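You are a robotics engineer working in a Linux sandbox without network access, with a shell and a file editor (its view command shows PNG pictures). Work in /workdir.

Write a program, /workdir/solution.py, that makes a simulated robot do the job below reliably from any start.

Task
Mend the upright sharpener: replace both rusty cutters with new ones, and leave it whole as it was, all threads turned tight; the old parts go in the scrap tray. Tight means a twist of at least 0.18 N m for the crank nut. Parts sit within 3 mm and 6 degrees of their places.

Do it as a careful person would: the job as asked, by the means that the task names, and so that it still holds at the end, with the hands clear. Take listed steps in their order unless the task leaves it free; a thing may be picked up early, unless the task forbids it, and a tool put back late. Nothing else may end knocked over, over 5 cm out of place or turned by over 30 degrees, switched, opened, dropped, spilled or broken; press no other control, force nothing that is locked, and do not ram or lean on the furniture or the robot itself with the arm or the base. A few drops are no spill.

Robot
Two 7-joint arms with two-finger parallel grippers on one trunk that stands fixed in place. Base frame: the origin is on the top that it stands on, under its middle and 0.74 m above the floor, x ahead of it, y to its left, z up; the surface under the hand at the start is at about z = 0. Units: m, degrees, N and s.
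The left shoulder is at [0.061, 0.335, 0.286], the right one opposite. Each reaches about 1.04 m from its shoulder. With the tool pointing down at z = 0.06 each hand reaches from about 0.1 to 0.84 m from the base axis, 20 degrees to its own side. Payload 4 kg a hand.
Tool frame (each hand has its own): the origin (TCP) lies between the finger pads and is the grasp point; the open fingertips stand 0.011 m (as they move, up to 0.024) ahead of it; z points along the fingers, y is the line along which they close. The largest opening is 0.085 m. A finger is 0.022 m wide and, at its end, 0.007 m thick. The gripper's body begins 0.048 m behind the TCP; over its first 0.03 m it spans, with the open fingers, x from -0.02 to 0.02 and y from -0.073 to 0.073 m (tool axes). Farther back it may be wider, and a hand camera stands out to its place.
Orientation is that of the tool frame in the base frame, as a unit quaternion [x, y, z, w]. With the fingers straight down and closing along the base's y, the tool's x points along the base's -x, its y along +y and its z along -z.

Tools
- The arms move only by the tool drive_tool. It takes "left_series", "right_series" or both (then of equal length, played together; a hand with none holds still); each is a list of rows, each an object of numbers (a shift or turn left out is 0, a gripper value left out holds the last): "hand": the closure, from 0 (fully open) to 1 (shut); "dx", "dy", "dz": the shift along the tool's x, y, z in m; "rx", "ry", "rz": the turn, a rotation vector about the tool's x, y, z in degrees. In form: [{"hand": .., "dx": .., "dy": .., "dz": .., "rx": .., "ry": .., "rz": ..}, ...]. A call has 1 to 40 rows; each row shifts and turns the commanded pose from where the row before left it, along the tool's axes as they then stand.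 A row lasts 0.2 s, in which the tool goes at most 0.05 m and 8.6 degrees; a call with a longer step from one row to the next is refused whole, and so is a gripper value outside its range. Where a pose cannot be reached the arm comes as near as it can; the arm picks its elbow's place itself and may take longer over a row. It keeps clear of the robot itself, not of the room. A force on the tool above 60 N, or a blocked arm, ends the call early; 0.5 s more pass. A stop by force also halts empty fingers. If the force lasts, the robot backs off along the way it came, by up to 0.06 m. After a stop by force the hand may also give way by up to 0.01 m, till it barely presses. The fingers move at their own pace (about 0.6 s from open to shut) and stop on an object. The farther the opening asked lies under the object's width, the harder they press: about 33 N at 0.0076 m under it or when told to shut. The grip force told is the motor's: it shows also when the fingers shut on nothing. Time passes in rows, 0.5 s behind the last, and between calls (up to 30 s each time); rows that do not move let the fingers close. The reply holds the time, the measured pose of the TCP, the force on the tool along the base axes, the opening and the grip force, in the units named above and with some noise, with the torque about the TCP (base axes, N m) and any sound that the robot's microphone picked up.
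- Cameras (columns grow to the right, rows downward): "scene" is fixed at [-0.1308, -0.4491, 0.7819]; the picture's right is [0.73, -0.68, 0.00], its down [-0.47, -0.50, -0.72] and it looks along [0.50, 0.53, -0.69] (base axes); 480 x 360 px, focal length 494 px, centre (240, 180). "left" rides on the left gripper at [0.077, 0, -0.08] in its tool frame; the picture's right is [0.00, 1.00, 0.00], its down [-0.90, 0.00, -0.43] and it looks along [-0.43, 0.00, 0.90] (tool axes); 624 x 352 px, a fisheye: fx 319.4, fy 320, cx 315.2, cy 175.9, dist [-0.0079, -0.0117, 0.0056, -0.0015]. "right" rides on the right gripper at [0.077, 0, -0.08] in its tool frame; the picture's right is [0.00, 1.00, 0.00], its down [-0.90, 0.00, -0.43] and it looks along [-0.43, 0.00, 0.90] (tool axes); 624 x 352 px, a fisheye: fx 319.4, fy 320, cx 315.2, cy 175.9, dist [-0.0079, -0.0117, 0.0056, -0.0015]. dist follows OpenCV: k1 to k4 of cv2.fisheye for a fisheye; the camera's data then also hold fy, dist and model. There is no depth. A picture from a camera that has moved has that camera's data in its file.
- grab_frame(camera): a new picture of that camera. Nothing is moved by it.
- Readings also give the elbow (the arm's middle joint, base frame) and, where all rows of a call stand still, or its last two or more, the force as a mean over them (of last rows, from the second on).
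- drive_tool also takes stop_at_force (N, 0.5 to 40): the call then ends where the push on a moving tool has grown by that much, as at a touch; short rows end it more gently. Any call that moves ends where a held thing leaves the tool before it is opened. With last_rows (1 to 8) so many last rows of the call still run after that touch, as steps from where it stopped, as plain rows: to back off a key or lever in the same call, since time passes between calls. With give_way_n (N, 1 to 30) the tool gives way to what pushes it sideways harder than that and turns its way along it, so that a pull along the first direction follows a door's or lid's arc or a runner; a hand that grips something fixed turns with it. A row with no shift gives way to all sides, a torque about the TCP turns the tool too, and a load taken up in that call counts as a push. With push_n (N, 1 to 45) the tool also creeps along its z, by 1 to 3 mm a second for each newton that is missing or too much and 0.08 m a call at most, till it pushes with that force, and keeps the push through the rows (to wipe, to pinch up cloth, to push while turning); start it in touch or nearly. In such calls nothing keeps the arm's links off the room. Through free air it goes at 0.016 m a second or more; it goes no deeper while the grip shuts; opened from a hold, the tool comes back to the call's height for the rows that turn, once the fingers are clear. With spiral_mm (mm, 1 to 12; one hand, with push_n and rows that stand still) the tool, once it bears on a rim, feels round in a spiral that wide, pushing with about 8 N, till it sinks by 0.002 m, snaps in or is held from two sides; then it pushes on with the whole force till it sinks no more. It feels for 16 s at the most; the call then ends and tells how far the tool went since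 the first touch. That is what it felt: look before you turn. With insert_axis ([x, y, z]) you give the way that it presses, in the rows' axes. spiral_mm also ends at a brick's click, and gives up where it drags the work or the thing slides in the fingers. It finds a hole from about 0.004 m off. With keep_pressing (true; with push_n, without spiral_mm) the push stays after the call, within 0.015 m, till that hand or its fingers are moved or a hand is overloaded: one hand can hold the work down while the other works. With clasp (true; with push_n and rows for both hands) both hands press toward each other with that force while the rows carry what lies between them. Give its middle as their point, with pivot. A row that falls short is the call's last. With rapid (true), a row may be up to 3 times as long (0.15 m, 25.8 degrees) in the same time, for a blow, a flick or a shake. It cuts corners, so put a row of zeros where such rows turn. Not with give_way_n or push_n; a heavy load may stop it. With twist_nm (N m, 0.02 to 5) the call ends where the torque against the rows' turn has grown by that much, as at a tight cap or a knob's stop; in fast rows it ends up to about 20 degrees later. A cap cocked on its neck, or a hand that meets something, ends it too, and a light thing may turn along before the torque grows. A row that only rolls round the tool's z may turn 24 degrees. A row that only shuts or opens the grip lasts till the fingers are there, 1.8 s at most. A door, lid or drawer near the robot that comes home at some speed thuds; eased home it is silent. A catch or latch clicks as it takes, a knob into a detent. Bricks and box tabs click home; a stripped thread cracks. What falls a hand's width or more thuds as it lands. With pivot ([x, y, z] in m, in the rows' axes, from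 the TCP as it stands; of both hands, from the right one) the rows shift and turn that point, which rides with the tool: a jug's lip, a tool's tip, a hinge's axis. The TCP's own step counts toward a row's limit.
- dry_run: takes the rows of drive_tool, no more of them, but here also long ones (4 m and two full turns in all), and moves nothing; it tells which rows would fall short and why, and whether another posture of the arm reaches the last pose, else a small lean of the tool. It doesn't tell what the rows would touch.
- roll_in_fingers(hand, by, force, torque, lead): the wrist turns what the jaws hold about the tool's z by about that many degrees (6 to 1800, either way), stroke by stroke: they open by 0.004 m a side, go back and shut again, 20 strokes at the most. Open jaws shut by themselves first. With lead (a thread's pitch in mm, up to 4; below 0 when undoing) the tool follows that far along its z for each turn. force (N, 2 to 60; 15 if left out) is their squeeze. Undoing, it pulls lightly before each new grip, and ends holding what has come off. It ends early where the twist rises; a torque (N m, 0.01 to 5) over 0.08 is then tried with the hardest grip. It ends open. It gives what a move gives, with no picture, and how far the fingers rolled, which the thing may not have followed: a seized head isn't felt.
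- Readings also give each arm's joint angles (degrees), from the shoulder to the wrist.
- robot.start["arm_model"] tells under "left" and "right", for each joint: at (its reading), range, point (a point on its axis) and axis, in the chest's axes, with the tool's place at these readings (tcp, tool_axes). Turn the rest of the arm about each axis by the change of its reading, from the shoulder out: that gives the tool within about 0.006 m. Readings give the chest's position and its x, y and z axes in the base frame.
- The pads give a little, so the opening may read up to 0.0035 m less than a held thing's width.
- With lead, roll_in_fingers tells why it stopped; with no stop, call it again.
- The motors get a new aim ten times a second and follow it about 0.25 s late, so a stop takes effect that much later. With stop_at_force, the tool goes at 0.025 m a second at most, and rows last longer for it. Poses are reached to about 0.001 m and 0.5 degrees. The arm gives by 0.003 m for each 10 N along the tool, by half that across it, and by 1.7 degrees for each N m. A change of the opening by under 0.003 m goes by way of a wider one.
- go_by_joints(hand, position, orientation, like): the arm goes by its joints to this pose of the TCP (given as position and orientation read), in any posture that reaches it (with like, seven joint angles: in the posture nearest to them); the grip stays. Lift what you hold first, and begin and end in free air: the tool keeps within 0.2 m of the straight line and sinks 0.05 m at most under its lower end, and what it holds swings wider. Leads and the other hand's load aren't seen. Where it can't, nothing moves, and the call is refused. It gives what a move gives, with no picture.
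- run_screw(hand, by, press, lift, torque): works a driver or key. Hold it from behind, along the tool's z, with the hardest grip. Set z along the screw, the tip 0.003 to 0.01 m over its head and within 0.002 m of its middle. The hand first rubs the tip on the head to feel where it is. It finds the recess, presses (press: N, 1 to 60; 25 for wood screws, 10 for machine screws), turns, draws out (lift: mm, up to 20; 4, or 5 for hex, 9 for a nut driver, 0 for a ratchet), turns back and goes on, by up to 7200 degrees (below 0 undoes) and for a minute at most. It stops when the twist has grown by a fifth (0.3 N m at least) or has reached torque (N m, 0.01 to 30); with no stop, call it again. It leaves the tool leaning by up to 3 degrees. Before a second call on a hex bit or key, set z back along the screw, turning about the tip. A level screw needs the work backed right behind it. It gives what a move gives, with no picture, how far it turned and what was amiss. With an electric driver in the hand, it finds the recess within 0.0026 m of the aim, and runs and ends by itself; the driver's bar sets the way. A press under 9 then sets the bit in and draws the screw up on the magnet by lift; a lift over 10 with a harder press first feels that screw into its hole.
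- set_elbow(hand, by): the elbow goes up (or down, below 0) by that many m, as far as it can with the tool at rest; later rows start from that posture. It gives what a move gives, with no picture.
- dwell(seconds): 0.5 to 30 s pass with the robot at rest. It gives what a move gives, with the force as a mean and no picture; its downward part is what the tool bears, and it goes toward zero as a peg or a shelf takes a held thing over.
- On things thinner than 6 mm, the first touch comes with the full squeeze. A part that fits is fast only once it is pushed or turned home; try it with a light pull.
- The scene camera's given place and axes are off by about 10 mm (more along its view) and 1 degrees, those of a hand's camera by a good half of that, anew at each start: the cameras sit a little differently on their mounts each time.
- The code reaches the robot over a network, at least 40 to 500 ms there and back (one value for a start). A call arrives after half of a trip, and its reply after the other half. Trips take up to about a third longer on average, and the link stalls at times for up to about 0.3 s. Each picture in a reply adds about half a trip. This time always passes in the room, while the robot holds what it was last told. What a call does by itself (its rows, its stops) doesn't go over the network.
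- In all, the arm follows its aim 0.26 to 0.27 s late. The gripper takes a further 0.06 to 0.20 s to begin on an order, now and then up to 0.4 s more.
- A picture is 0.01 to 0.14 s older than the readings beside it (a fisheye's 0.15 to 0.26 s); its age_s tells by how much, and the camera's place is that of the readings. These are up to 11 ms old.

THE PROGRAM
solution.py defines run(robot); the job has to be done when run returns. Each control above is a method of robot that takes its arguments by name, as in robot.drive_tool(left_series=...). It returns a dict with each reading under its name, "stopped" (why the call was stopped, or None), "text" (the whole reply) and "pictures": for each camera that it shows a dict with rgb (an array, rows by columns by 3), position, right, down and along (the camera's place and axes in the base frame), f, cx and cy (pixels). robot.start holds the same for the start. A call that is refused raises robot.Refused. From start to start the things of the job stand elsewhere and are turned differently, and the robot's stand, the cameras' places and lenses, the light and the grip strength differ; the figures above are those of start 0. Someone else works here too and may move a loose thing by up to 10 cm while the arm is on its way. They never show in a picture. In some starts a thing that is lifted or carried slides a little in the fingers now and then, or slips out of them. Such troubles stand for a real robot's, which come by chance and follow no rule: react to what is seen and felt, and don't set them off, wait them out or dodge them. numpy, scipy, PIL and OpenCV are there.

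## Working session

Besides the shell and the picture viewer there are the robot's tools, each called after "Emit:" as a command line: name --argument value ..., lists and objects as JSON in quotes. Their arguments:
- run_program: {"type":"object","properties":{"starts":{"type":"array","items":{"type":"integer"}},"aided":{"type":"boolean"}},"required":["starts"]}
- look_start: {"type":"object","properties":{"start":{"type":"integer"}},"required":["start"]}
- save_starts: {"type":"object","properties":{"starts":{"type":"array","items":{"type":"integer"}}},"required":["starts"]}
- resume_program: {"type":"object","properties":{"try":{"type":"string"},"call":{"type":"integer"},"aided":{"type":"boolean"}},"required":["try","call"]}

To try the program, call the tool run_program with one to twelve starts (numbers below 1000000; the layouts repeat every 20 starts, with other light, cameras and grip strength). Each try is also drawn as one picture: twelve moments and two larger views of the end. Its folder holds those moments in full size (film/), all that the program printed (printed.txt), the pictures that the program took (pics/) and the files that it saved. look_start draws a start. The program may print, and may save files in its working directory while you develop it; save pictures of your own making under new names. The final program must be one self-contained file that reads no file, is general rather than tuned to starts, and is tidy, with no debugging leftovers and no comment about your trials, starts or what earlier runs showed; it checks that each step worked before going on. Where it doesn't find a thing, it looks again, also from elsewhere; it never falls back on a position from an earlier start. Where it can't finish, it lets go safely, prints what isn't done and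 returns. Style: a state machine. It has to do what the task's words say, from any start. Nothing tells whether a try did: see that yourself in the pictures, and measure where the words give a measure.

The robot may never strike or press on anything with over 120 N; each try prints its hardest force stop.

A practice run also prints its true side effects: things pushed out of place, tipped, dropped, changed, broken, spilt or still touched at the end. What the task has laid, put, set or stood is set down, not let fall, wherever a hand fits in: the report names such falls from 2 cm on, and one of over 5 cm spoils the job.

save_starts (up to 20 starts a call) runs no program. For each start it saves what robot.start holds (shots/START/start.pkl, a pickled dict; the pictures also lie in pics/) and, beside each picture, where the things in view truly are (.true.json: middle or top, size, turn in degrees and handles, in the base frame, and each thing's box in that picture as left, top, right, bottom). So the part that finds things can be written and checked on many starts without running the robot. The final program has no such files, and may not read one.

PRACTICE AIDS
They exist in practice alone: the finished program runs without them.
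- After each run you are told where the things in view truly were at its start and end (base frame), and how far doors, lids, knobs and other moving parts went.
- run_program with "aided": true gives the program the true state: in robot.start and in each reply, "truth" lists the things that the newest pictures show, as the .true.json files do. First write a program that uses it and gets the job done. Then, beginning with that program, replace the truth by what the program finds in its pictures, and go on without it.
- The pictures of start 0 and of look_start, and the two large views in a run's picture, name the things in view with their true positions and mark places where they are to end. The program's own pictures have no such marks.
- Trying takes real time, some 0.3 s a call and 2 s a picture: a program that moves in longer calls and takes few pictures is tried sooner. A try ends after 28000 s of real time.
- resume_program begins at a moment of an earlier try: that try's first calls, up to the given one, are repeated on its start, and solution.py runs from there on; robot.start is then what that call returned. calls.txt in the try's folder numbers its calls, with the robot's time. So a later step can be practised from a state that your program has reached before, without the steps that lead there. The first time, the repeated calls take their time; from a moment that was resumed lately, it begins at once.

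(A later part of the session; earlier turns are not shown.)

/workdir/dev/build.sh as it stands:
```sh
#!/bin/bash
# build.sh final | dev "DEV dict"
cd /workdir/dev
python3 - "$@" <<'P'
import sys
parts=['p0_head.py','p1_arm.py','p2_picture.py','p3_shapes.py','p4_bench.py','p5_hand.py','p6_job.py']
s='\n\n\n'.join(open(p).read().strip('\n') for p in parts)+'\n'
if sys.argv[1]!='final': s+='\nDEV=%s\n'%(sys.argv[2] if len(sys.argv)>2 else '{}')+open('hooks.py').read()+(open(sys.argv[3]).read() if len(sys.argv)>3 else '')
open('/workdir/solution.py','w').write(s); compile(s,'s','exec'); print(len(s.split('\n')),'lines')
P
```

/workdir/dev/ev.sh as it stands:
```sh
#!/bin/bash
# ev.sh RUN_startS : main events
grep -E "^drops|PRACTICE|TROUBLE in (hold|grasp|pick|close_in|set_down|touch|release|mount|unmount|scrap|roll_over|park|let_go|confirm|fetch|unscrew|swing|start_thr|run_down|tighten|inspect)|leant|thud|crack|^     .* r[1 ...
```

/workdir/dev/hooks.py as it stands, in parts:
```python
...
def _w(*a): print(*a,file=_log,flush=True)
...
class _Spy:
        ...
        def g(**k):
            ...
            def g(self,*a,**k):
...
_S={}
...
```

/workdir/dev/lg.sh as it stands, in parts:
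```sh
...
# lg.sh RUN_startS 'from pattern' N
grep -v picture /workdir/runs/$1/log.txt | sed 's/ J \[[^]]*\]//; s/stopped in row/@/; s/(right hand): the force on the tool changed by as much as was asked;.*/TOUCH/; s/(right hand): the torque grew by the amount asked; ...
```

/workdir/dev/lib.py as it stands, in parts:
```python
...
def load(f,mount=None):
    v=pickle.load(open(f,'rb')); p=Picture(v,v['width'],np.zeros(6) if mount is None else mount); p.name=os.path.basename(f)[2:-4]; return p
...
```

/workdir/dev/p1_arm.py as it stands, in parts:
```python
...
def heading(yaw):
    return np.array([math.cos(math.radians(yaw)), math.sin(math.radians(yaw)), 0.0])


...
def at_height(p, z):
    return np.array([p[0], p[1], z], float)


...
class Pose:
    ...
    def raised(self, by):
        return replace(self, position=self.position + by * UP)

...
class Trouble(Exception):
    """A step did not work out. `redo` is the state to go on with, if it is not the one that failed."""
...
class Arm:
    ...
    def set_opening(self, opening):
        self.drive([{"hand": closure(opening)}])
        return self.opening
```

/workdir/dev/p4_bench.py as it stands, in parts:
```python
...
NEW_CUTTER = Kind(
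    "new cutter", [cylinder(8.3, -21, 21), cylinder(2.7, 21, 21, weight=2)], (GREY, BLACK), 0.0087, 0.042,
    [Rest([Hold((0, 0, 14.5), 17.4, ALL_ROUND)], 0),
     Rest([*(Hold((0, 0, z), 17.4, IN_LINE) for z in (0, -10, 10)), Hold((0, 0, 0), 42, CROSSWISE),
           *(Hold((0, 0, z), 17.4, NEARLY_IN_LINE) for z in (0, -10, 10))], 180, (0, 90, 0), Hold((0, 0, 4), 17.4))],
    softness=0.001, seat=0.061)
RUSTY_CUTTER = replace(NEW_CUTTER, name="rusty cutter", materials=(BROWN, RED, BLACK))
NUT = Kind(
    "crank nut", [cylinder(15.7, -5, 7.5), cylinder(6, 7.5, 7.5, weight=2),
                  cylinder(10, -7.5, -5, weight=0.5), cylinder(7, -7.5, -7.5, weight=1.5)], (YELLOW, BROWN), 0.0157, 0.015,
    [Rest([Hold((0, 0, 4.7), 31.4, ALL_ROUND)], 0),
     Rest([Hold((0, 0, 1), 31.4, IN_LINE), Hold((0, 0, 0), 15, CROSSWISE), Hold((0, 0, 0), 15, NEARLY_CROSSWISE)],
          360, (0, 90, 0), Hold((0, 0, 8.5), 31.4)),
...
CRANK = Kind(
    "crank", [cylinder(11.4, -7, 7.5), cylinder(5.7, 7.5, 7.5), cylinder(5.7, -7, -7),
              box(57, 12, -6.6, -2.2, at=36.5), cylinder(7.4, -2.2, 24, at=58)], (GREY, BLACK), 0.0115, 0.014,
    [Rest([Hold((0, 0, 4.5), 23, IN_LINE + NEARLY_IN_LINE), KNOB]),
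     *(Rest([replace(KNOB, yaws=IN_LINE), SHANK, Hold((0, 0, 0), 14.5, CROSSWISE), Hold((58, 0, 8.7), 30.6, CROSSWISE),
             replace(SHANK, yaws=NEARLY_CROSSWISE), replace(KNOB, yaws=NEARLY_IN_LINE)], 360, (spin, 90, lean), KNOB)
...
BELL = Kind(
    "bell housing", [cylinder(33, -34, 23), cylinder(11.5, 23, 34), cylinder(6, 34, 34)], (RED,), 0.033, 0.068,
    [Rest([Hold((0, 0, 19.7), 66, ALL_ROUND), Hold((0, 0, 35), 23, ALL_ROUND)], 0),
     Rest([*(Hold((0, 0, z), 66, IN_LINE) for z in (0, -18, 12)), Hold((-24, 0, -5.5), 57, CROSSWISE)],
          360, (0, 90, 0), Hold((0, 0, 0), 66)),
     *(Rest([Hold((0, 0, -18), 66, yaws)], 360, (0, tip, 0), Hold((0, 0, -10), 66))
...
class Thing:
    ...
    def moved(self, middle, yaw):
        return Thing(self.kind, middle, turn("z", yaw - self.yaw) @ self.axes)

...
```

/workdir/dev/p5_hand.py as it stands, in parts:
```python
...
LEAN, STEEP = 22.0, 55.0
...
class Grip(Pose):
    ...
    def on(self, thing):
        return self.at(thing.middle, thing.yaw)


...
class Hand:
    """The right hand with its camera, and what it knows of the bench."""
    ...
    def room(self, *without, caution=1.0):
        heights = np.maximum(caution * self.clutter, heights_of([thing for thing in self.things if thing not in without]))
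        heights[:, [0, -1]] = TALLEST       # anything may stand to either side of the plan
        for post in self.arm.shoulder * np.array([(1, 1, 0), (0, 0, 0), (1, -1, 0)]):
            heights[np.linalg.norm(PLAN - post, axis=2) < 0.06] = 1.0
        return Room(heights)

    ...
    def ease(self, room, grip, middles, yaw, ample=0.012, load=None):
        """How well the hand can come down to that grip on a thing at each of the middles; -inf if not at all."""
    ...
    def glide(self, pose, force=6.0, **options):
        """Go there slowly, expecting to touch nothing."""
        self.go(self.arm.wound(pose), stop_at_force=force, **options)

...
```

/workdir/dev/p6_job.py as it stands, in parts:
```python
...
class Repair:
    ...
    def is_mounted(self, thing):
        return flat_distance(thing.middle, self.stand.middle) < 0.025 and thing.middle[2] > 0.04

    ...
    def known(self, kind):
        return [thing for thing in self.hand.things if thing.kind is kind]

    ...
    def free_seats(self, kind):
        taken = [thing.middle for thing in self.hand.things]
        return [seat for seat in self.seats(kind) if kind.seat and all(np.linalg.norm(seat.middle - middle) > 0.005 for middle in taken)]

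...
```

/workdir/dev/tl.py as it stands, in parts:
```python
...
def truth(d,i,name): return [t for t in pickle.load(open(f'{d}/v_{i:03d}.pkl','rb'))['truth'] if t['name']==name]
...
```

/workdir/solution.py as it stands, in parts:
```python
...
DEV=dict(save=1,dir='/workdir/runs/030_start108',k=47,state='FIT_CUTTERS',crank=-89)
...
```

Emit:
resume_program --try "030_start108" --call 351 --aided true

```text
start 108: the program ran to its end; ended at 1431 s after 261 calls; force stops 0; side effects: none; picture: runs/031_start108/film.png
truly, at the start (base frame, m): new cutter middle [0.318, 0.096, 0.021], turned -136.0 degrees; new cutter middle [0.34, -0.273, 0.021], turned 105.0 degrees; bell housing middle [0.33, -0.17, 0.068], turned -90.0 degrees; crank middle [0.33, -0.197, 0.118], turned -90.0 degrees; crank nut middle [0.33, -0.17, 0.123], turned -90.0 degrees; scrap tray top [0.27, -0.415, 0.004], turned -90.0 degrees; leaflet middle [0.513, -0.299, 0.133], turned -92.0 degrees; eraser plug middle [0.389, 0.173, 0.019], turned -90.0 degrees; eraser plug middle [0.347, 0.173, 0.019], turned -90.0 degrees; cutter board middle [0.27, 0.0, 0.012], turned -90.0 degrees; ferrule middle [0.389, 0.217, 0.017], turned -90.0 degrees; eraser plug middle [0.305, 0.173, 0.019], turned -90.0 degrees; ferrule middle [0.347, 0.217, 0.017], turned -90.0 degrees; scrap tray middle [0.27, -0.415, 0.015], turned -90.0 degrees; tip board middle [0.305, 0.195, 0.006], turned -90.0 degrees; ferrule middle [0.305, 0.217, 0.017], turned -90.0 degrees
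truly, at the end (base frame, m): new cutter middle [0.33, -0.153, 0.061], turned -161.0 degrees; new cutter middle [0.33, -0.187, 0.061], turned 57.0 degrees; bell housing middle [0.33, -0.17, 0.068], turned -90.0 degrees; crank middle [0.331, -0.197, 0.117], turned -88.0 degrees; crank nut middle [0.33, -0.17, 0.123], turned 93.0 degrees; rusty cutter middle [0.265, -0.396, 0.025], turned -180.0 degrees; rusty cutter middle [0.294, -0.458, 0.025], turned -90.0 degrees; scrap tray top [0.27, -0.415, 0.004], turned -90.0 degrees; leaflet middle [0.513, -0.299, 0.133], turned -92.0 degrees; scrap tray middle [0.27, -0.415, 0.015], turned -90.0 degrees; cutter board middle [0.27, 0.0, 0.012], turned -90.0 degrees; jumbo pencil block middle [0.305, 0.64, 0.016], turned -90.0 degrees; leaflet middle [0.589, 0.42, 0.133], turned -90.0 degrees
Trouble while finding the sharpener: resumed
The sharpener is mended.
clock 1430 real 707 calls 261 troubles 1
```

```bash
cd /workdir/dev; ./ev.sh 031_start108 | head -30; grep -n "make_way" ../runs/031_start108/log.txt | head; grep -A12 "stock" ../runs/031_start108/log.txt | grep -v "#" | head -40; python3 - <<'P'
exec(open('/workdir/dev/tl.py').read())
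d='/workdir/runs/031_start108'
print({(t['name'],tuple(t['centre']),t['tilt']) for i in range(1,14) for n in ('new cutter','crank') for t in truth(d,i,n) if 'centre' in t})
P
```

```text
> pick new cutter [0.3183 0.0139 0.021 ] y0
> pick bell housing [0.492 0.024 0.034] y-89
> pick crank [ 0.1677 -0.0247 0.007 ] y-89
> pick crank nut [ 0.3853 -0.0122 0.0075] y-89
> take_stock
  seat new cutter 0.09 [ 0.33   -0.1552  0.061 ] y-90.0
  stock 
     sharpener [ 0.33   -0.1702  0.    ] y-90 r0 1.00 
     new cutter [ 0.33   -0.1877  0.061 ] y-45 r0 1.00 
     scrap tray [ 0.2706 -0.4161  0.014 ] y90 r0 0.66 
     cutter board [ 0.27   -0.0005  0.006 ] y90 r0 0.55 
     crank nut [ 0.385  -0.0114  0.0075] y-89 r0 0.64 
     crank [ 0.1677 -0.0246  0.007 ] y-90 r0 0.50 
     bell housing [0.4921 0.0243 0.034 ] y-89 r0 0.51 
     rusty cutter [ 0.2941 -0.4593  0.025 ] y-90 r0 0.50 
     rusty cutter [ 0.2649 -0.3972  0.025 ] y-180 r0 0.60 
     new cutter [0.318  0.0139 0.021 ] y0 r0 0.56
> views_of
--
> take_stock
  seat new cutter 0.09 [ 0.33   -0.1552  0.061 ] y-90.0
  stock 
     sharpener [ 0.33   -0.1702  0.    ] y-90 r0 1.00 
     new cutter [ 0.33   -0.1877  0.061 ] y-45 r0 1.00 
     scrap tray [ 0.2706 -0.4161  0.014 ] y90 r0 0.66 
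     cutter board [ 0.27   -0.0001  0.006 ] y90 r0 0.63 
     crank nut [ 0.3853 -0.0122  0.0075] y-89 r0 0.74 
     crank [ 0.1677 -0.0247  0.007 ] y-89 r0 0.53 
     bell housing [0.492 0.024 0.034] y-89 r0 0.49 
     rusty cutter [ 0.2941 -0.4593  0.025 ] y-90 r0 0.50 
     rusty cutter [ 0.2649 -0.3972  0.025 ] y-180 r0 0.60 
     new cutter [0.3183 0.0139 0.021 ] y0 r0 0.69
> fit_cutters
> mount new cutter [ 0.33   -0.1527  0.061 ] y-90
--
> take_stock
  stock 
     sharpener [ 0.33   -0.1702  0.    ] y-90 r0 1.00 
     new cutter [ 0.33   -0.1877  0.061 ] y-45 r0 1.00 
     new cutter [ 0.33   -0.1527  0.061 ] y-60 r0 1.00 
     bell housing [ 0.33   -0.1702  0.068 ] y-90 r0 1.00 
     crank [ 0.33   -0.1702  0.109 ] y-89 r0 1.00 
     crank nut [ 0.33   -0.1702  0.1235] y-90 r0 1.00 
     scrap tray [ 0.2706 -0.4161  0.014 ] y90 r0 0.66 
{('crank', (0.168, -0.052, 0.016), 0), ('new cutter', (0.33, -0.187, 0.061), 0), ('new cutter', (0.318, 0.014, 0.021), 0)}
```

```bash
cd /workdir/dev; cat > x6.py <<'P'

# practice: in the whole job, let parts fall on or beside the parked ones
MAX_TROUBLES=DEV.get('troubles',12)
_travel=Hand.travel; _X=dict(todo=None,busy=False)
def _tr(self,goal,opening=None):
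    R=_S['repair']
    if _X['todo'] is None:
        key=int(1e4*abs(self.robot.start['right_position'][0])); _X['rng']=np.random.default_rng(key+DEV.get('seed',0))
        K={'n':NEW_CUTTER,'r':RUSTY_CUTTER,'b':BELL,'c':CRANK,'u':NUT}
        _X['todo']=[(K[a],K[b]) for a,b in DEV['plans'][key%len(DEV['plans'])].split()]
    rng=_X['rng']
    for kind,host in _X['todo'][:1]:
        hosts=[t for t in R.known(host) if not R.is_mounted(t)] if R.stand else []
        if self.load and self.load.thing.kind is kind and hosts and self.load.grip.pitch!=STEEP and not R.free_seats(RUSTY_CUTTER)==[] :
            h=hosts[0]; _X['todo'].pop(0)
            for _ in range(300):
                off=(kind.radius+0.037 if host is BELL else 0.008)*heading(rng.uniform(0,360)); yaw=rng.uniform(-180,180)
                site=self.load.thing.moved(at_height(h.centre+off,self.load.thing.depth+0.034),yaw)
                if self.ease(self.room(),self.load.grip,site.middle,yaw,load=self.load)[0]>0: break
            else: continue
            pose=self.load.grip.on(site); _travel(self,pose); self.glide(pose); _w('PRACTICE DROP',kind.name); print('drop',kind.name,'on',host.name); g,self.load=self.load.grip,None
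            self.arm.set_opening(g.opening); self.glide(self.arm.aim.raised(0.04)); raise Trouble('practice')
    return _travel(self,goal,opening)
Hand.travel=_tr
P
sed -i 's/ and not R.free_seats(RUSTY_CUTTER)==\[\] :/ and (kind in (RUSTY_CUTTER,NEW_CUTTER) or len(R.mounted(NEW_CUTTER))==2):/' x6.py
./build.sh dev "dict(save=1,seed=2,plans=['nc nc nb','rc nc bc','nc nu cu','rb nc bu'])" x6.py
```

```text
1845 lines
```

Emit:
run_program --starts '[110,111,113,115,116,118]' --aided true

```text
start 110: the program ran to its end; ended at 2206 s after 989 calls; force stops 0; side effects: none; picture: runs/032_start110/film.png
truly, at the start (base frame, m): new cutter middle [0.384, 0.143, 0.021], turned -11.0 degrees; new cutter middle [0.422, 0.026, 0.021], turned -13.0 degrees; bell housing middle [0.33, 0.08, 0.068], turned -90.0 degrees; crank middle [0.33, 0.053, 0.118], turned -90.0 degrees; crank nut middle [0.33, 0.08, 0.123], turned -90.0 degrees; scrap tray top [0.27, -0.165, 0.004], turned -90.0 degrees; leaflet middle [0.588, -0.021, 0.133], turned -91.0 degrees; scrap tray middle [0.27, -0.165, 0.015], turned -90.0 degrees; cutter board middle [0.27, 0.25, 0.012], turned -90.0 degrees; eraser plug middle [0.389, 0.423, 0.019], turned -90.0 degrees; eraser plug middle [0.347, 0.423, 0.019], turned -90.0 degrees; eraser plug middle [0.305, 0.423, 0.019], turned -90.0 degrees; eraser plug middle [0.263, 0.423, 0.019], turned -90.0 degrees; ferrule middle [0.389, 0.467, 0.017], turned -90.0 degrees; ferrule middle [0.347, 0.467, 0.017], turned -90.0 degrees; tip board middle [0.305, 0.445, 0.006], turned -90.0 degrees
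truly, at the end (base frame, m): new cutter middle [0.123, 0.109, 0.026], turned 9.0 degrees; new cutter middle [0.33, 0.063, 0.061], turned -4.0 degrees; bell housing middle [0.419, -0.084, 0.034], turned 177.0 degrees; crank middle [0.12, 0.118, 0.016], turned -88.0 degrees; crank nut middle [0.408, -0.203, 0.008], turned 76.0 degrees; rusty cutter middle [0.248, -0.176, 0.025], turned -180.0 degrees; rusty cutter middle [0.294, -0.179, 0.025], turned -45.0 degrees; scrap tray top [0.27, -0.165, 0.004], turned -90.0 degrees; leaflet middle [0.606, 0.041, 0.133], turned -83.0 degrees; eraser plug middle [0.389, 0.423, 0.019], turned -90.0 degrees; cutter board middle [0.27, 0.25, 0.012], turned -90.0 degrees; eraser plug middle [0.347, 0.423, 0.019], turned -90.0 degrees; ferrule middle [0.389, 0.467, 0.017], turned -90.0 degrees; eraser plug middle [0.305, 0.423, 0.019], turned -90.0 degrees; ferrule middle [0.347, 0.467, 0.017], turned -90.0 degrees; leaflet middle [0.589, 0.67, 0.133], turned -90.0 degrees
drop new cutter on crank
Trouble while fitting the new cutters: practice
Trouble while fitting the new cutters: the hand did not get through (stopped in row 3 (right hand): the force on the tool changed by as much as was asked; the commanded pose now lies on the row's line, as far along as the tool got)
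drop new cutter on bell housing
Trouble while looking again: practice
Trouble while fitting the new cutters: no new cutter was found
Trouble while fitting the new cutters: no new cutter was found
Trouble while looking again: the hand did not get through (stopped in row 33 (right hand): the arm was blocked (hand on something outside); the commanded pose is now the measured one)
Trouble while looking again: the hand did not get through (stopped in row 1 (right hand): the arm was blocked (forearm on something outside); the commanded pose is now the measured one)
Trouble while fitting the new cutters: the hand has no way to the new cutter
Trouble while fitting the new cutters: the hand has no way to the new cutter
Trouble while fitting the new cutters: the hand has no way to the new cutter
Trouble while fitting the new cutters: the hand has no way to the new cutter
Trouble while moving a part out of the way: the crank is not seen where it was
Trouble while fitting the new cutters: the hand has no way to the new cutter
Not done: fitting the new cutters; fitting the bell housing; fitting the crank; fitting and tightening the crank nut; the last check
clock 2206 real 2659 calls 989 troubles 13

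start 111: the program ran to its end; ended at 1622 s after 734 calls; force stops 0; side effects: none; picture: runs/032_start111/film.png
truly, at the start (base frame, m): new cutter middle [0.27, 0.119, 0.021], turned -34.0 degrees; new cutter middle [0.346, 0.085, 0.021], turned -71.0 degrees; bell housing middle [0.28, -0.07, 0.068], turned -90.0 degrees; crank middle [0.28, -0.097, 0.118], turned -90.0 degrees; crank nut middle [0.28, -0.07, 0.123], turned -90.0 degrees; scrap tray top [0.22, -0.315, 0.004], turned -90.0 degrees; leaflet middle [0.511, 0.029, 0.133], turned -84.0 degrees; eraser plug middle [0.339, 0.273, 0.019], turned -90.0 degrees; scrap tray middle [0.22, -0.315, 0.015], turned -90.0 degrees; eraser plug middle [0.297, 0.273, 0.019], turned -90.0 degrees; ferrule middle [0.339, 0.317, 0.017], turned -90.0 degrees; cutter board middle [0.22, 0.1, 0.012], turned -90.0 degrees
truly, at the end (base frame, m): new cutter middle [0.28, -0.088, 0.061], turned 80.0 degrees; new cutter middle [0.28, -0.053, 0.061], turned -73.0 degrees; bell housing middle [0.28, -0.07, 0.068], turned -22.0 degrees; crank middle [0.28, -0.097, 0.117], turned -91.0 degrees; crank nut middle [0.28, -0.07, 0.123], turned 29.0 degrees; rusty cutter middle [0.245, -0.272, 0.025], turned -165.0 degrees; rusty cutter middle [0.245, -0.359, 0.025], turned -17.0 degrees; scrap tray top [0.22, -0.315, 0.004], turned -90.0 degrees; scrap tray middle [0.22, -0.315, 0.015], turned -90.0 degrees; leaflet middle [0.539, 0.52, 0.133], turned -90.0 degrees; jumbo pencil block middle [0.255, 0.74, 0.016], turned -90.0 degrees; leaflet middle [0.511, 0.029, 0.133], turned -84.0 degrees; ferrule middle [0.339, 0.317, 0.017], turned -90.0 degrees; ferrule middle [0.297, 0.317, 0.017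], turned -90.0 degrees; ferrule middle [0.255, 0.317, 0.017], turned -90.0 degrees
drop rusty cutter on bell housing
Trouble while putting the rusty cutters in the scrap tray: practice
drop new cutter on crank
Trouble while fitting the new cutters: practice
drop bell housing on crank nut
Trouble while fitting the bell housing: practice
Trouble while fitting and tightening the crank nut: no crank nut was found
The sharpener is mended.
clock 1622 real 1890 calls 734 troubles 4

start 113: the program ran to its end; ended at 1620 s after 767 calls; force stops 0; side effects: none; picture: runs/032_start113/film.png
truly, at the start (base frame, m): new cutter middle [0.193, 0.155, 0.021], turned -136.0 degrees; new cutter middle [0.309, 0.266, 0.021], turned 154.0 degrees; bell housing middle [0.33, -0.02, 0.068], turned -90.0 degrees; crank middle [0.33, -0.047, 0.118], turned -90.0 degrees; crank nut middle [0.33, -0.02, 0.123], turned -90.0 degrees; scrap tray top [0.27, -0.265, 0.004], turned -90.0 degrees; leaflet middle [0.561, -0.004, 0.133], turned -75.0 degrees; eraser plug middle [0.389, 0.323, 0.019], turned -90.0 degrees; cutter board middle [0.27, 0.15, 0.012], turned -90.0 degrees; eraser plug middle [0.347, 0.323, 0.019], turned -90.0 degrees; eraser plug middle [0.305, 0.323, 0.019], turned -90.0 degrees; ferrule middle [0.389, 0.367, 0.017], turned -90.0 degrees; ferrule middle [0.347, 0.367, 0.017], turned -90.0 degrees; eraser plug middle [0.263, 0.323, 0.019], turned -90.0 degrees; tip board middle [0.305, 0.345, 0.006], turned -90.0 degrees; ferrule middle [0.305, 0.367, 0.017], turned -90.0 degrees
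truly, at the end (base frame, m): new cutter middle [0.33, -0.002, 0.061], turned 164.0 degrees; new cutter middle [0.33, -0.037, 0.061], turned 68.0 degrees; bell housing middle [0.33, -0.02, 0.068], turned 109.0 degrees; crank middle [0.33, -0.047, 0.117], turned -89.0 degrees; crank nut middle [0.33, -0.02, 0.123], turned 73.0 degrees; rusty cutter middle [0.296, -0.308, 0.025], turned -180.0 degrees; rusty cutter middle [0.288, -0.239, 0.013], turned 57.0 degrees; scrap tray top [0.27, -0.265, 0.004], turned -90.0 degrees; scrap tray middle [0.27, -0.265, 0.015], turned -90.0 degrees; leaflet middle [0.589, 0.57, 0.133], turned -90.0 degrees; jumbo pencil middle [0.389, 0.79, 0.077], turned -40.0 degrees; jumbo pencil middle [0.347, 0.79, 0.077], turned -90.0 degrees; jumbo pencil middle [0.305, 0.79, 0.077], turned 10.0 degrees; jumbo pencil middle [0.263, 0.79, 0.077], turned -15.0 degrees; ferrule middle [0.389, 0.367, 0.017], turned -90.0 degrees; ferrule middle [0.347, 0.367, 0.017], turned -90.0 degrees
drop rusty cutter on crank
Trouble while putting the rusty cutters in the scrap tray: practice
drop new cutter on crank
Trouble while fitting the new cutters: practice
drop bell housing on crank
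Trouble while fitting the bell housing: practice
Trouble while fitting the crank: no crank was found
The sharpener is mended.
clock 1620 real 1971 calls 767 troubles 4

start 115: the program ran to its end; ended at 1465 s after 680 calls; force stops 0; side effects: none; picture: runs/032_start115/film.png
truly, at the start (base frame, m): new cutter middle [0.258, 0.182, 0.033], turned 21.0 degrees; new cutter middle [0.331, 0.19, 0.021], turned -121.0 degrees; bell housing middle [0.33, -0.02, 0.068], turned -90.0 degrees; crank middle [0.33, -0.047, 0.118], turned -90.0 degrees; crank nut middle [0.33, -0.02, 0.123], turned -90.0 degrees; scrap tray top [0.27, -0.265, 0.004], turned -90.0 degrees; leaflet middle [0.598, -0.037, 0.133], turned -82.0 degrees; eraser plug middle [0.389, 0.323, 0.019], turned -90.0 degrees; eraser plug middle [0.347, 0.323, 0.019], turned -90.0 degrees; eraser plug middle [0.305, 0.323, 0.019], turned -90.0 degrees; scrap tray middle [0.27, -0.265, 0.015], turned -90.0 degrees; ferrule middle [0.389, 0.367, 0.017], turned -90.0 degrees; cutter board middle [0.24, 0.188, 0.012], turned -116.0 degrees; ferrule middle [0.347, 0.367, 0.017], turned -90.0 degrees; eraser plug middle [0.263, 0.323, 0.019], turned -90.0 degrees; tip board middle [0.305, 0.345, 0.006], turned -90.0 degrees
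truly, at the end (base frame, m): new cutter middle [0.33, -0.038, 0.061], turned -30.0 degrees; new cutter middle [0.33, -0.003, 0.061], turned 108.0 degrees; bell housing middle [0.33, -0.02, 0.068], turned -90.0 degrees; crank middle [0.33, -0.047, 0.117], turned -90.0 degrees; crank nut middle [0.33, -0.02, 0.123], turned -5.0 degrees; rusty cutter middle [0.255, -0.237, 0.025], turned -180.0 degrees; rusty cutter middle [0.295, -0.294, 0.025], turned -45.0 degrees; scrap tray top [0.27, -0.265, 0.004], turned -90.0 degrees; scrap tray middle [0.27, -0.265, 0.015], turned -90.0 degrees; leaflet middle [0.589, 0.57, 0.133], turned -90.0 degrees; jumbo pencil middle [0.389, 0.79, 0.077], turned -40.0 degrees; jumbo pencil middle [0.347, 0.79, 0.077], turned -90.0 degrees; leaflet middle [0.598, -0.037, 0.133], turned -82.0 degrees; jumbo pencil middle [0.305, 0.79, 0.077], turned 10.0 degrees; jumbo pencil middle [0.263, 0.79, 0.077], turned -15.0 degrees; ferrule middle [0.389, 0.367, 0.017], turned -90.0 degrees
drop new cutter on crank
Trouble while fitting the new cutters: practice
drop new cutter on crank nut
Trouble while fitting the new cutters: practice
drop crank on crank nut
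Trouble while fitting the crank: practice
The sharpener is mended.
clock 1465 real 1732 calls 680 troubles 3

start 116: the program ran to its end; ended at 1080 s after 467 calls; force stops 0; side effects: us cutter is still touched; picture: runs/032_start116/film.png
truly, at the start (base frame, m): new cutter middle [0.248, -0.038, 0.021], turned -84.0 degrees; new cutter middle [0.274, 0.134, 0.021], turned -17.0 degrees; bell housing middle [0.28, -0.12, 0.068], turned -90.0 degrees; crank middle [0.28, -0.147, 0.118], turned -90.0 degrees; crank nut middle [0.28, -0.12, 0.123], turned -90.0 degrees; scrap tray top [0.22, -0.365, 0.004], turned -90.0 degrees; leaflet middle [0.523, -0.058, 0.133], turned -96.0 degrees; scrap tray middle [0.22, -0.365, 0.015], turned -90.0 degrees; eraser plug middle [0.339, 0.223, 0.019], turned -90.0 degrees; cutter board middle [0.22, 0.05, 0.012], turned -90.0 degrees
truly, at the end (base frame, m): new cutter middle [0.231, -0.539, 0.105], turned -78.0 degrees; new cutter middle [0.28, -0.138, 0.061], turned -90.0 degrees; bell housing middle [0.506, -0.373, 0.034], turned -89.0 degrees; crank middle [0.394, -0.413, 0.016], turned -91.0 degrees; crank nut middle [0.327, 0.004, 0.008], turned 83.0 degrees; rusty cutter middle [0.245, -0.408, 0.025], turned 165.0 degrees; rusty cutter middle [0.246, -0.323, 0.025], turned 25.0 degrees; scrap tray top [0.22, -0.365, 0.004], turned -90.0 degrees; scrap tray middle [0.22, -0.365, 0.015], turned -90.0 degrees; yellow plug middle [0.08, -0.724, 0.007], turned -90.0 degrees; jumbo pencil middle [0.339, 0.69, 0.077], turned -40.0 degrees; jumbo pencil middle [0.297, 0.69, 0.077], turned -90.0 degrees; leaflet middle [0.539, 0.47, 0.133], turned -90.0 degrees; jumbo pencil middle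 [0.255, 0.69, 0.077], turned 10.0 degrees; jumbo pencil block middle [0.255, 0.69, 0.016], turned -90.0 degrees
Trouble while taking off the crank nut: the crank nut slipped from the fingers
drop rusty cutter on bell housing
Trouble while putting the rusty cutters in the scrap tray: practice
drop new cutter on crank
Trouble while fitting the new cutters: practice
Trouble while fitting the new cutters: something is in the way of the new cutter
Trouble while looking again: something is in the way of the new cutter
Trouble while looking again: something is in the way of the new cutter
Trouble while looking again: something is in the way of the new cutter
Trouble while looking again: something is in the way of the new cutter
Trouble while looking again: something is in the way of the new cutter
Trouble while looking again: something is in the way of the new cutter
Trouble while looking again: something is in the way of the new cutter
Trouble while looking again: something is in the way of the new cutter
Trouble while looking again: something is in the way of the new cutter
The hand is not clear: something is in the way of the new cutter
Not done: fitting the new cutters; fitting the bell housing; fitting the crank; fitting and tightening the crank nut; the last check
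clock 1080 real 1231 calls 467 troubles 13

start 118: the program ran to its end; ended at 1616 s after 752 calls; force stops 0; side effects: none; picture: runs/032_start118/film.png
truly, at the start (base frame, m): new cutter middle [0.315, 0.008, 0.021], turned -28.0 degrees; new cutter middle [0.184, -0.055, 0.021], turned -13.0 degrees; bell housing middle [0.28, -0.12, 0.068], turned -90.0 degrees; crank middle [0.28, -0.147, 0.118], turned -90.0 degrees; crank nut middle [0.28, -0.12, 0.123], turned -90.0 degrees; scrap tray top [0.22, -0.365, 0.004], turned -90.0 degrees; leaflet middle [0.497, -0.165, 0.133], turned -81.0 degrees; scrap tray middle [0.22, -0.365, 0.015], turned -90.0 degrees
truly, at the end (base frame, m): new cutter middle [0.375, -0.142, 0.009], turned 90.0 degrees; new cutter middle [0.28, -0.138, 0.061], turned -89.0 degrees; bell housing middle [0.28, -0.12, 0.068], turned 127.0 degrees; crank middle [0.28, -0.147, 0.117], turned -90.0 degrees; crank nut middle [0.28, -0.12, 0.123], turned 64.0 degrees; rusty cutter middle [0.245, -0.385, 0.025], turned 180.0 degrees; rusty cutter middle [0.247, -0.321, 0.025], turned 28.0 degrees; scrap tray top [0.22, -0.365, 0.004], turned -90.0 degrees; leaflet middle [0.498, -0.165, 0.133], turned -82.0 degrees; scrap tray middle [0.22, -0.365, 0.015], turned -90.0 degrees; jumbo pencil middle [0.339, 0.69, 0.077], turned -40.0 degrees; jumbo pencil middle [0.297, 0.69, 0.077], turned -90.0 degrees; leaflet middle [0.539, 0.47, 0.133], turned -90.0 degrees; jumbo pencil middle [0.255, 0.69, 0.077], turned 10.0 degrees; jumbo pencil middle [0.213, 0.69, 0.077], turned -15.0 degrees; jumbo pencil block middle [0.255, 0.69, 0.016], turned -90.0 degrees
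drop rusty cutter on bell housing
Trouble while putting the rusty cutters in the scrap tray: practice
drop new cutter on crank
Trouble while fitting the new cutters: practice
drop bell housing on crank nut
Trouble while fitting the bell housing: practice
Trouble while fitting the crank: the crank is not seen where it was
Trouble while fitting and tightening the crank nut: the hand did not get through (stopped in row 1 (right hand): the force on the tool changed by as much as was asked; the commanded pose now lies on the row's line, as far along as the tool got)
The sharpener is mended.
clock 1616 real 1855 calls 752 troubles 5
```

```bash
cd /workdir/dev; echo == 118; grep -v "^  #\|^> touch\|^< touch" ../runs/032_start118/log.txt | awk '/PRACTICE DROP new cutter/{f=1} f' | grep -v "^     \(sharp\|scrap\|cutter b\|rusty\)" | head -70 | cut -c1-150
```

```text
== 118
PRACTICE DROP new cutter
! TROUBLE in mount practice
! TROUBLE in fit_cutters practice
> recover
> let_go
> survey
> views_of
> take_stock
  seat new cutter 0.09 [ 0.2802 -0.135   0.061 ] y-90.0
  seat new cutter 0.17 [ 0.2808 -0.1053  0.061 ] y-90.0
  stock 
     new cutter [ 0.1832 -0.0543  0.021 ] y0 r0 0.61 
     crank nut [0.4089 0.1321 0.0075] y-104 r0 0.63 
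     crank [0.1212 0.1198 0.007 ] y-59 r0 0.37 
     bell housing [ 0.3696 -0.4683  0.034 ] y-104 r0 0.59 
     new cutter [ 0.2793 -0.102   0.061 ] y-90 r0 1.00
> fit_cutters
> mount new cutter [ 0.2793 -0.137   0.061 ] y-90
> fetch new cutter [ 0.2793 -0.137   0.061 ] y-90
> pick new cutter [ 0.1832 -0.0543  0.021 ] y0
> close_in new cutter [ 0.1832 -0.0543  0.021 ] y0
  fit new cutter 0.67 [ 0.1841 -0.0545  0.021 ] y0.0 shift [ 0.8 -0.2] err [0.1 0.5] -13.0 0
  fit new cutter 0.49 [ 0.1844 -0.0549  0.021 ] y0.0 shift [ 0.3 -0.4] err [0.4 0.1] -13.0 0
> grasp new cutter [ 0.1844 -0.0549  0.021 ] y0
> hold new cutter [ 0.1844 -0.0549  0.021 ] y0
  load Grip(position=array([-0.0004,  0.0001,  0.0292]), yaw=-15, pitch=0, width=0.0174)
> release new cutter [ 0.2793 -0.137   0.061 ] y-75
> views_of
> confirm
  seat new cutter 0.17 [ 0.2807 -0.1053  0.061 ] y-90.0
  seat new cutter 0.45 [ 0.2798 -0.1376  0.061 ] y-75.0
> fit_bell
> mount bell housing [ 0.2793 -0.1195  0.068 ] y-90
> fetch bell housing [ 0.2793 -0.1195  0.068 ] y-90
> pick bell housing [ 0.3696 -0.4683  0.034 ] y-104
> close_in bell housing [ 0.3696 -0.4683  0.034 ] y-104
  fit bell housing 0.64 [ 0.3699 -0.4681  0.034 ] y-104.4 shift [0.3 0.1] err [-0.1  0.9] -104.0 0
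  fit bell housing 0.59 [ 0.3699 -0.4683  0.034 ] y-104.4 shift [ 0.  -0.1] err [-0.1  0.7] -104.0 0
> grasp bell housing [ 0.3699 -0.4683  0.034 ] y-104
> hold bell housing [ 0.3699 -0.4683  0.034 ] y-104
  load Grip(position=array([ 0.001 , -0.    ,  0.0267]), yaw=0, pitch=0, width=0.066)
PRACTICE DROP bell housing
! TROUBLE in mount practice
! TROUBLE in fit_bell practice
> recover
> let_go
> survey
> views_of
> take_stock
  seat bell housing 0.03 [ 0.2807 -0.1192  0.068 ] y-90.0
  seat crank nut 0.00 [ 0.2818 -0.1208  0.1253] y-90.0
  stock 
     new cutter [ 0.2793 -0.102   0.061 ] y-90 r0 1.00 
     new cutter [ 0.2793 -0.137   0.061 ] y-75 r0 1.00 
     crank [0.1215 0.1196 0.007 ] y-59 r0 0.38 
     bell housing [0.4133 0.1374 0.034 ] y0 r0 0.56
> strays
> views_of
> views_of
> take_stock
  seat bell housing 0.03 [ 0.2807 -0.1192  0.068 ] y-90.0
  seat crank 0.00 [ 0.2793 -0.1195  0.109 ] y-88.7
  seat crank nut 0.00 [ 0.2818 -0.1208  0.1253] y-90.0
  stock 
     new cutter [ 0.2793 -0.102   0.061 ] y-90 r0 1.00 
     new cutter [ 0.2793 -0.137   0.061 ] y-75 r0 1.00 
     bell housing [0.4131 0.1373 0.034 ] y0 r0 0.63 
     crank [0.1225 0.1183 0.0102] y-150 r3 0.26
> fit_bell
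> mount bell housing [ 0.2793 -0.1195  0.068 ] y-90
```

```bash
cd /workdir/dev; echo == 116; grep -v picture ../runs/032_start116/log.txt | grep -m1 -B24 -A12 "something is in the way" | sed 's/stopped in row/@/; s/(right hand): the force on the tool changed by as much as was asked;.*/TOUCH/; s/stop_at_force/saf/' | cut -c1-200; echo == 110; grep -v picture ../runs/032_start110/log.txt | grep -B7 -A3 "arm was blocked" | grep -v "^! TROUBLE in \(recover\|survey\)" | cut -c1-230
```

```text
== 116
> close_in new cutter [ 0.4215 -0.423   0.0083] y-1 L
  #424 [941]  2r  [0.2801, -0.1396, 0.1722] y-90.1 p1.1 F [0.4, 0.3, -0.2] Tz 0.01 w 0.0345 J [-80, -31, -92, 125, -38, 60, 99]  
  #425 [945]  13r  [0.4228, -0.4239, 0.1706] y-180.8 p-0.2 F [0.2, 0.7, 0.7] Tz 0.0 w 0.0345 J [-146, -47, -93, 110, -49, 74, 68]  
  #426 [946]  1r  [0.4227, -0.4235, 0.1707] y-180.7 p-0.1 F [-0.6, -0.4, 0.9] Tz 0.0 w 0.0345 J [-146, -47, -93, 110, -49, 74, 68]  
  fit new cutter 0.49 [ 0.4234 -0.423   0.0083] y2.2 shift [1.9 0. ] err [1.4 1. ] 89.0 89
  #428 [951]  3r {'saf': 6.0} [0.4249, -0.4226, 0.0635] y-178.2 p0.3 F [1.1, -0.2, -0.2] Tz 0.02 w 0.0345 J [-152, -55, -105, 117, -63, 63, 80]  
  #429 [952]  1r  [0.4251, -0.4224, 0.0639] y-178.2 p0.3 F [0.4, -0.1, -0.3] Tz -0.02 w 0.0345 J [-152, -55, -105, 117, -63, 63, 80]  
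  fit new cutter 0.67 [ 0.425  -0.4243  0.0083] y0.2 shift [ 1.7 -1.3] err [ 3.  -0.3] 89.0 89
  slant -1 0.31
  slant 1 0.03
> grasp new cutter [ 0.425  -0.4243  0.0083] y0 L
  #431 [953]  1r {'saf': 6.0} [0.4256, -0.4236, 0.0645] y-179.8 p-0.1 F [0.5, 0.5, 0.0] Tz 0.03 w 0.0345 J [-152, -56, -105, 117, -63, 63, 77]  
  #432 [956]  1r {'saf': 4.0} [0.4255, -0.425, 0.0263] y-179.7 p0.2 F [0.3, 0.3, -0.4] Tz -0.02 w 0.0345 J [-154, -59, -110, 118, -69, 60, 82]  
  #433 [957]  1r  [0.4253, -0.425, 0.0262] y-179.7 p0.2 F [0.4, -0.7, -1.1] Tz 0.01 w 0.0184 J [-154, -59, -110, 118, -69, 60, 82]  
> hold new cutter [ 0.425  -0.4243  0.0083] y0 L
  load Grip(position=array([ 0.0002, -0.    ,  0.0179]), yaw=180, pitch=0, width=0.0174)
  #434 [958]  1r {'saf': 15.0} [0.4243, -0.4243, 0.0463] y-179.7 p0.2 F [-0.4, -0.7, -0.6] Tz 0.0 w 0.0184 J [-153, -57, -107, 118, -66, 62, 80]  
> park
> set_down new cutter [ 0.228  -0.54    0.0083] y-164 L
  #435 [962]  4r  [0.4227, -0.4241, 0.1767] y-179.5 p-0.2 F [0.1, 0.2, -1.2] Tz 0.0 w 0.0184 J [-146, -46, -93, 109, -48, 74, 68]  
  #436 [968]  22r  [0.227, -0.5405, 0.1756] y15.9 p0.1 F [0.1, 0.2, -0.4] Tz 0.03 w 0.0184 J [-176, -58, -66, 127, -51, 88, -36]  
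> touch
  #437 [970]  4r {'saf': 5.0} [0.2271, -0.5375, 0.1185] y15.4 p0.1 F [-0.4, -0.3, -0.7] Tz 0.01 w 0.018 J [-175, -48, -86, 133, -54, 65, -43]  right hand out of reach, approached as far as the arm can
< touch 0.0923
! TROUBLE in set_down something is in the way of the new cutter
! TROUBLE in park something is in the way of the new cutter
! TROUBLE in roll_over something is in the way of the new cutter
! TROUBLE in fetch something is in the way of the new cutter
! TROUBLE in mount something is in the way of the new cutter
! TROUBLE in fit_cutters something is in the way of the new cutter
> recover
> let_go
  #438 [975]  3r {'saf': 20.0} [0.2276, -0.5371, 0.2104] y15.4 p0.3 F [0.8, 1.5, -0.7] Tz -0.01 w 0.018 J [-166, -42, -71, 123, -40, 77, -53]  
> park
> set_down new cutter [ 0.228  -0.54    0.0083] y-164 L
  #439 [979]  2r  [0.2289, -0.54, 0.1748] y15.5 p0.2 F [0.2, -0.3, -0.6] Tz 0.02 w 0.018 J [-170, -44, -77, 127, -45, 72, -50]  
> touch
== 110
  #488 [1085]  1r  [0.6536, -0.2264, 0.1751] y-59.6 p22.2 F [-0.4, -0.7, -0.4] Tz 0.01 w 0.0457 J [-10, 58, -30, 46, 4, 88, 111]  the right forearm leant on something, up to 22 N | hardest press of base, trunk or arm so far: 38 N
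  #490 [1089]  12r  [0.653, -0.2262, 0.1759] y-139.5 p0.1 F [0.2, -0.7, 1.6] Tz 0.06 w 0.0457 J [8, 46, -3, 62, 2, 72, 29]  the right forearm leant on something, up to 6 N | hardest press of base, trunk or arm so far: 38 N
  #491 [1089]  1r  [0.6531, -0.2263, 0.1754] y-139.5 p0.0 F [0.1, -1.0, 0.5] Tz 0.01 w 0.0457 J [9, 46, -3, 62, 2, 72, 29]  hardest press of base, trunk or arm so far: 38 N
  #493 [1093]  11r  [0.6527, -0.2263, 0.1763] y-219.6 p0.0 F [0.2, -0.9, 0.5] Tz 0.0 w 0.0457 J [17, 46, 15, 62, -11, 74, -42]  hardest press of base, trunk or arm so far: 38 N
  #494 [1094]  1r  [0.6525, -0.2264, 0.1761] y-219.6 p-0.0 F [0.0, 0.0, 0.6] Tz 0.01 w 0.0457 J [17, 46, 15, 62, -11, 74, -42]  hardest press of base, trunk or arm so far: 38 N
  #496 [1097]  11r  [0.6522, -0.2261, 0.1759] y60.3 p-0.2 F [-0.1, -0.5, 0.6] Tz 0.03 w 0.0457 J [25, 48, 34, 63, -26, 76, -114]  hardest press of base, trunk or arm so far: 38 N
  #497 [1098]  1r  [0.6522, -0.2262, 0.176] y60.4 p-0.2 F [-0.7, -0.4, -0.3] Tz 0.01 w 0.0457 J [25, 48, 34, 63, -26, 76, -114]  hardest press of base, trunk or arm so far: 38 N
  #499 [1106]  33r  [0.6816, -0.2777, 0.1751] y-54.6 p14.1 F [-1.2, 0.6, 0.0] Tz -0.02 w 0.0457 J [-11, 57, -28, 46, 9, 84, 119] stopped in row 33 (right hand): the arm was blocked (hand on something outside); the commanded pose i
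! TROUBLE in views_of the hand did not get through (stopped in row 33 (right hand): the arm was blocked (hand on something outside); the commanded pose is now the measured one)
> recover
> let_go
  #500 [1108]  1r {'stop_at_force': 20.0} [0.666, -0.2801, 0.1765] y-54.5 p14.2 F [0.1, 0.2, 0.4] Tz 0.01 w 0.0457 J [-12, 55, -28, 49, 9, 84, 118] stopped in row 1 (right hand): the arm was blocked (forearm on something outside);
! TROUBLE in let_go the hand did not get through (stopped in row 1 (right hand): the arm was blocked (forearm on something outside); the commanded pose is now the measured one)
> recover
> let_go
  #501 [1108]  1r {'stop_at_force': 20.0} [0.6654, -0.2797, 0.1804] y-54.5 p14.2 F [-0.2, -0.2, 0.5] Tz -0.01 w 0.0457 J [-10, 56, -27, 45, 10, 88, 118]  hardest press of base, trunk or arm so far: 55 N | stops so far: 2
```

```bash
cd /workdir/dev; cat > /tmp/t35.py <<'P'
exec(open('/workdir/dev/tl.py').read())
d='/workdir/runs/032_start110'; last=None
for f in sorted(glob.glob(d+'/v_*.pkl')):
    T=[t for t in pickle.load(open(f,'rb'))['truth'] or [] if t['name']=='leaflet' and 'centre' in t and abs(t['centre'][1])<0.3]
    if T and T[0]['centre']!=last: last=T[0]['centre']; print(f[-7:-4],last,T[0]['yaw'])
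P
python3 /tmp/t35.py; grep -n "leant\|blocked" ../runs/032_start110/log.txt | sed 's/ J \[[^]]*\]//' | cut -c1-190 | head -8
echo; echo seat scores; for k in "new cutter" "rusty cutter" "bell housing" "crank nut" "crank 0"; do echo "$k:" $(cat ../runs/0[23]*/log.txt | grep "^  seat $k" | grep -o " [0-9]\.[0-9][0-9] " | sort -n | uniq -c | awk '{printf "%s×%s ",$2,$1}'); done
echo; for d in ../runs/030_* ../runs/032_*; do echo $(basename $d) $(grep -o "J \[[^]]*\]" $d/log.txt | tr -d 'J[],' | awk '{if($1<-80)a++; if($2<-10)b++} END{print a+0,b+0,NR}'); done
```

```text
002 [0.588, -0.021, 0.133] -91.0
113 [0.596, 0.032, 0.133] -87.0
114 [0.606, 0.041, 0.133] -83.0
795:  #487 [1084]  17r  [0.6531, -0.2266, 0.1752] y-59.6 p22.1 F [0.2, 0.1, 0.8] Tz 0.01 w 0.0457  the right forearm leant on something, up to 39 N | hardest press of base, trunk or arm so f
796:  #488 [1085]  1r  [0.6536, -0.2264, 0.1751] y-59.6 p22.2 F [-0.4, -0.7, -0.4] Tz 0.01 w 0.0457  the right forearm leant on something, up to 22 N | hardest press of base, trunk or arm so
798:  #490 [1089]  12r  [0.653, -0.2262, 0.1759] y-139.5 p0.1 F [0.2, -0.7, 1.6] Tz 0.06 w 0.0457  the right forearm leant on something, up to 6 N | hardest press of base, trunk or arm so fa
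807:  #499 [1106]  33r  [0.6816, -0.2777, 0.1751] y-54.6 p14.1 F [-1.2, 0.6, 0.0] Tz -0.02 w 0.0457 stopped in row 33 (right hand): the arm was blocked (hand on something outside); the comma
808:! TROUBLE in views_of the hand did not get through (stopped in row 33 (right hand): the arm was blocked (hand on something outside); the commanded pose is now the measured one)
809:! TROUBLE in recover the hand did not get through (stopped in row 33 (right hand): the arm was blocked (hand on something outside); the commanded pose is now the measured one)
812:  #500 [1108]  1r {'stop_at_force': 20.0} [0.666, -0.2801, 0.1765] y-54.5 p14.2 F [0.1, 0.2, 0.4] Tz 0.01 w 0.0457 stopped in row 1 (right hand): the arm was blocked (forearm on somethin
813:! TROUBLE in let_go the hand did not get through (stopped in row 1 (right hand): the arm was blocked (forearm on something outside); the commanded pose is now the measured one)

seat scores
new cutter: 0.03×1 0.04×4 0.05×17 0.06×2 0.07×28 0.08×35 0.09×32 0.10×21 0.11×14 0.12×9 0.13×4 0.17×2 0.28×3 0.33×6 0.40×3 0.41×2 0.42×6 0.43×2 0.44×3 0.45×9 0.46×3 0.47×7 0.49×2 0.50×5 0.51×3 0.52×2 0.54×1
rusty cutter: 0.00×15 0.01×2 0.02×6 0.03×7 0.04×20 0.05×3 0.06×7 0.07×3 0.28×2 0.31×1 0.33×3 0.40×1 0.41×3 0.42×2 0.43×4 0.44×2 0.45×4 0.46×9 0.47×3 0.48×6 0.49×6 0.50×5 0.51×10 0.52×5 0.53×7 0.54×1 0.55×1 0.56×1 0.58×1 0.71×2 0.73×2 0.75×1
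bell housing: 0.01×2 0.02×20 0.03×33 0.31×1
crank nut: 0.00×34 0.01×58 0.02×3 0.28×5 0.31×1 0.33×2 0.36×1 0.39×4 0.40×2 0.41×2 0.42×1 0.44×2 0.45×2 0.46×1 0.47×1 0.48×2 0.50×1 0.70×1
crank 0: 0.00×64 0.01×23 0.02×3 0.03×3 0.23×1 0.25×1 0.26×3 0.27×3 0.28×1 0.29×2 0.30×2 0.31×2 0.32×4 0.33×15 0.34×3 0.35×1 0.36×6 0.37×8 0.38×10 0.39×7 0.40×9 0.41×11 0.42×5 0.43×4 0.44×2 0.45×4 0.46×5 0.47×2

030_start100 0 0 334
030_start101 0 0 373
030_start102 0 0 409
030_start103 0 0 371
030_start104 0 0 380
030_start105 0 0 358
030_start106 0 0 379
030_start107 0 0 339
030_start108 0 0 842
030_start109 5 2 433
032_start110 0 0 725
032_start111 0 0 581
032_start113 0 0 610
032_start115 0 0 548
032_start116 63 63 368
032_start118 0 0 590
```

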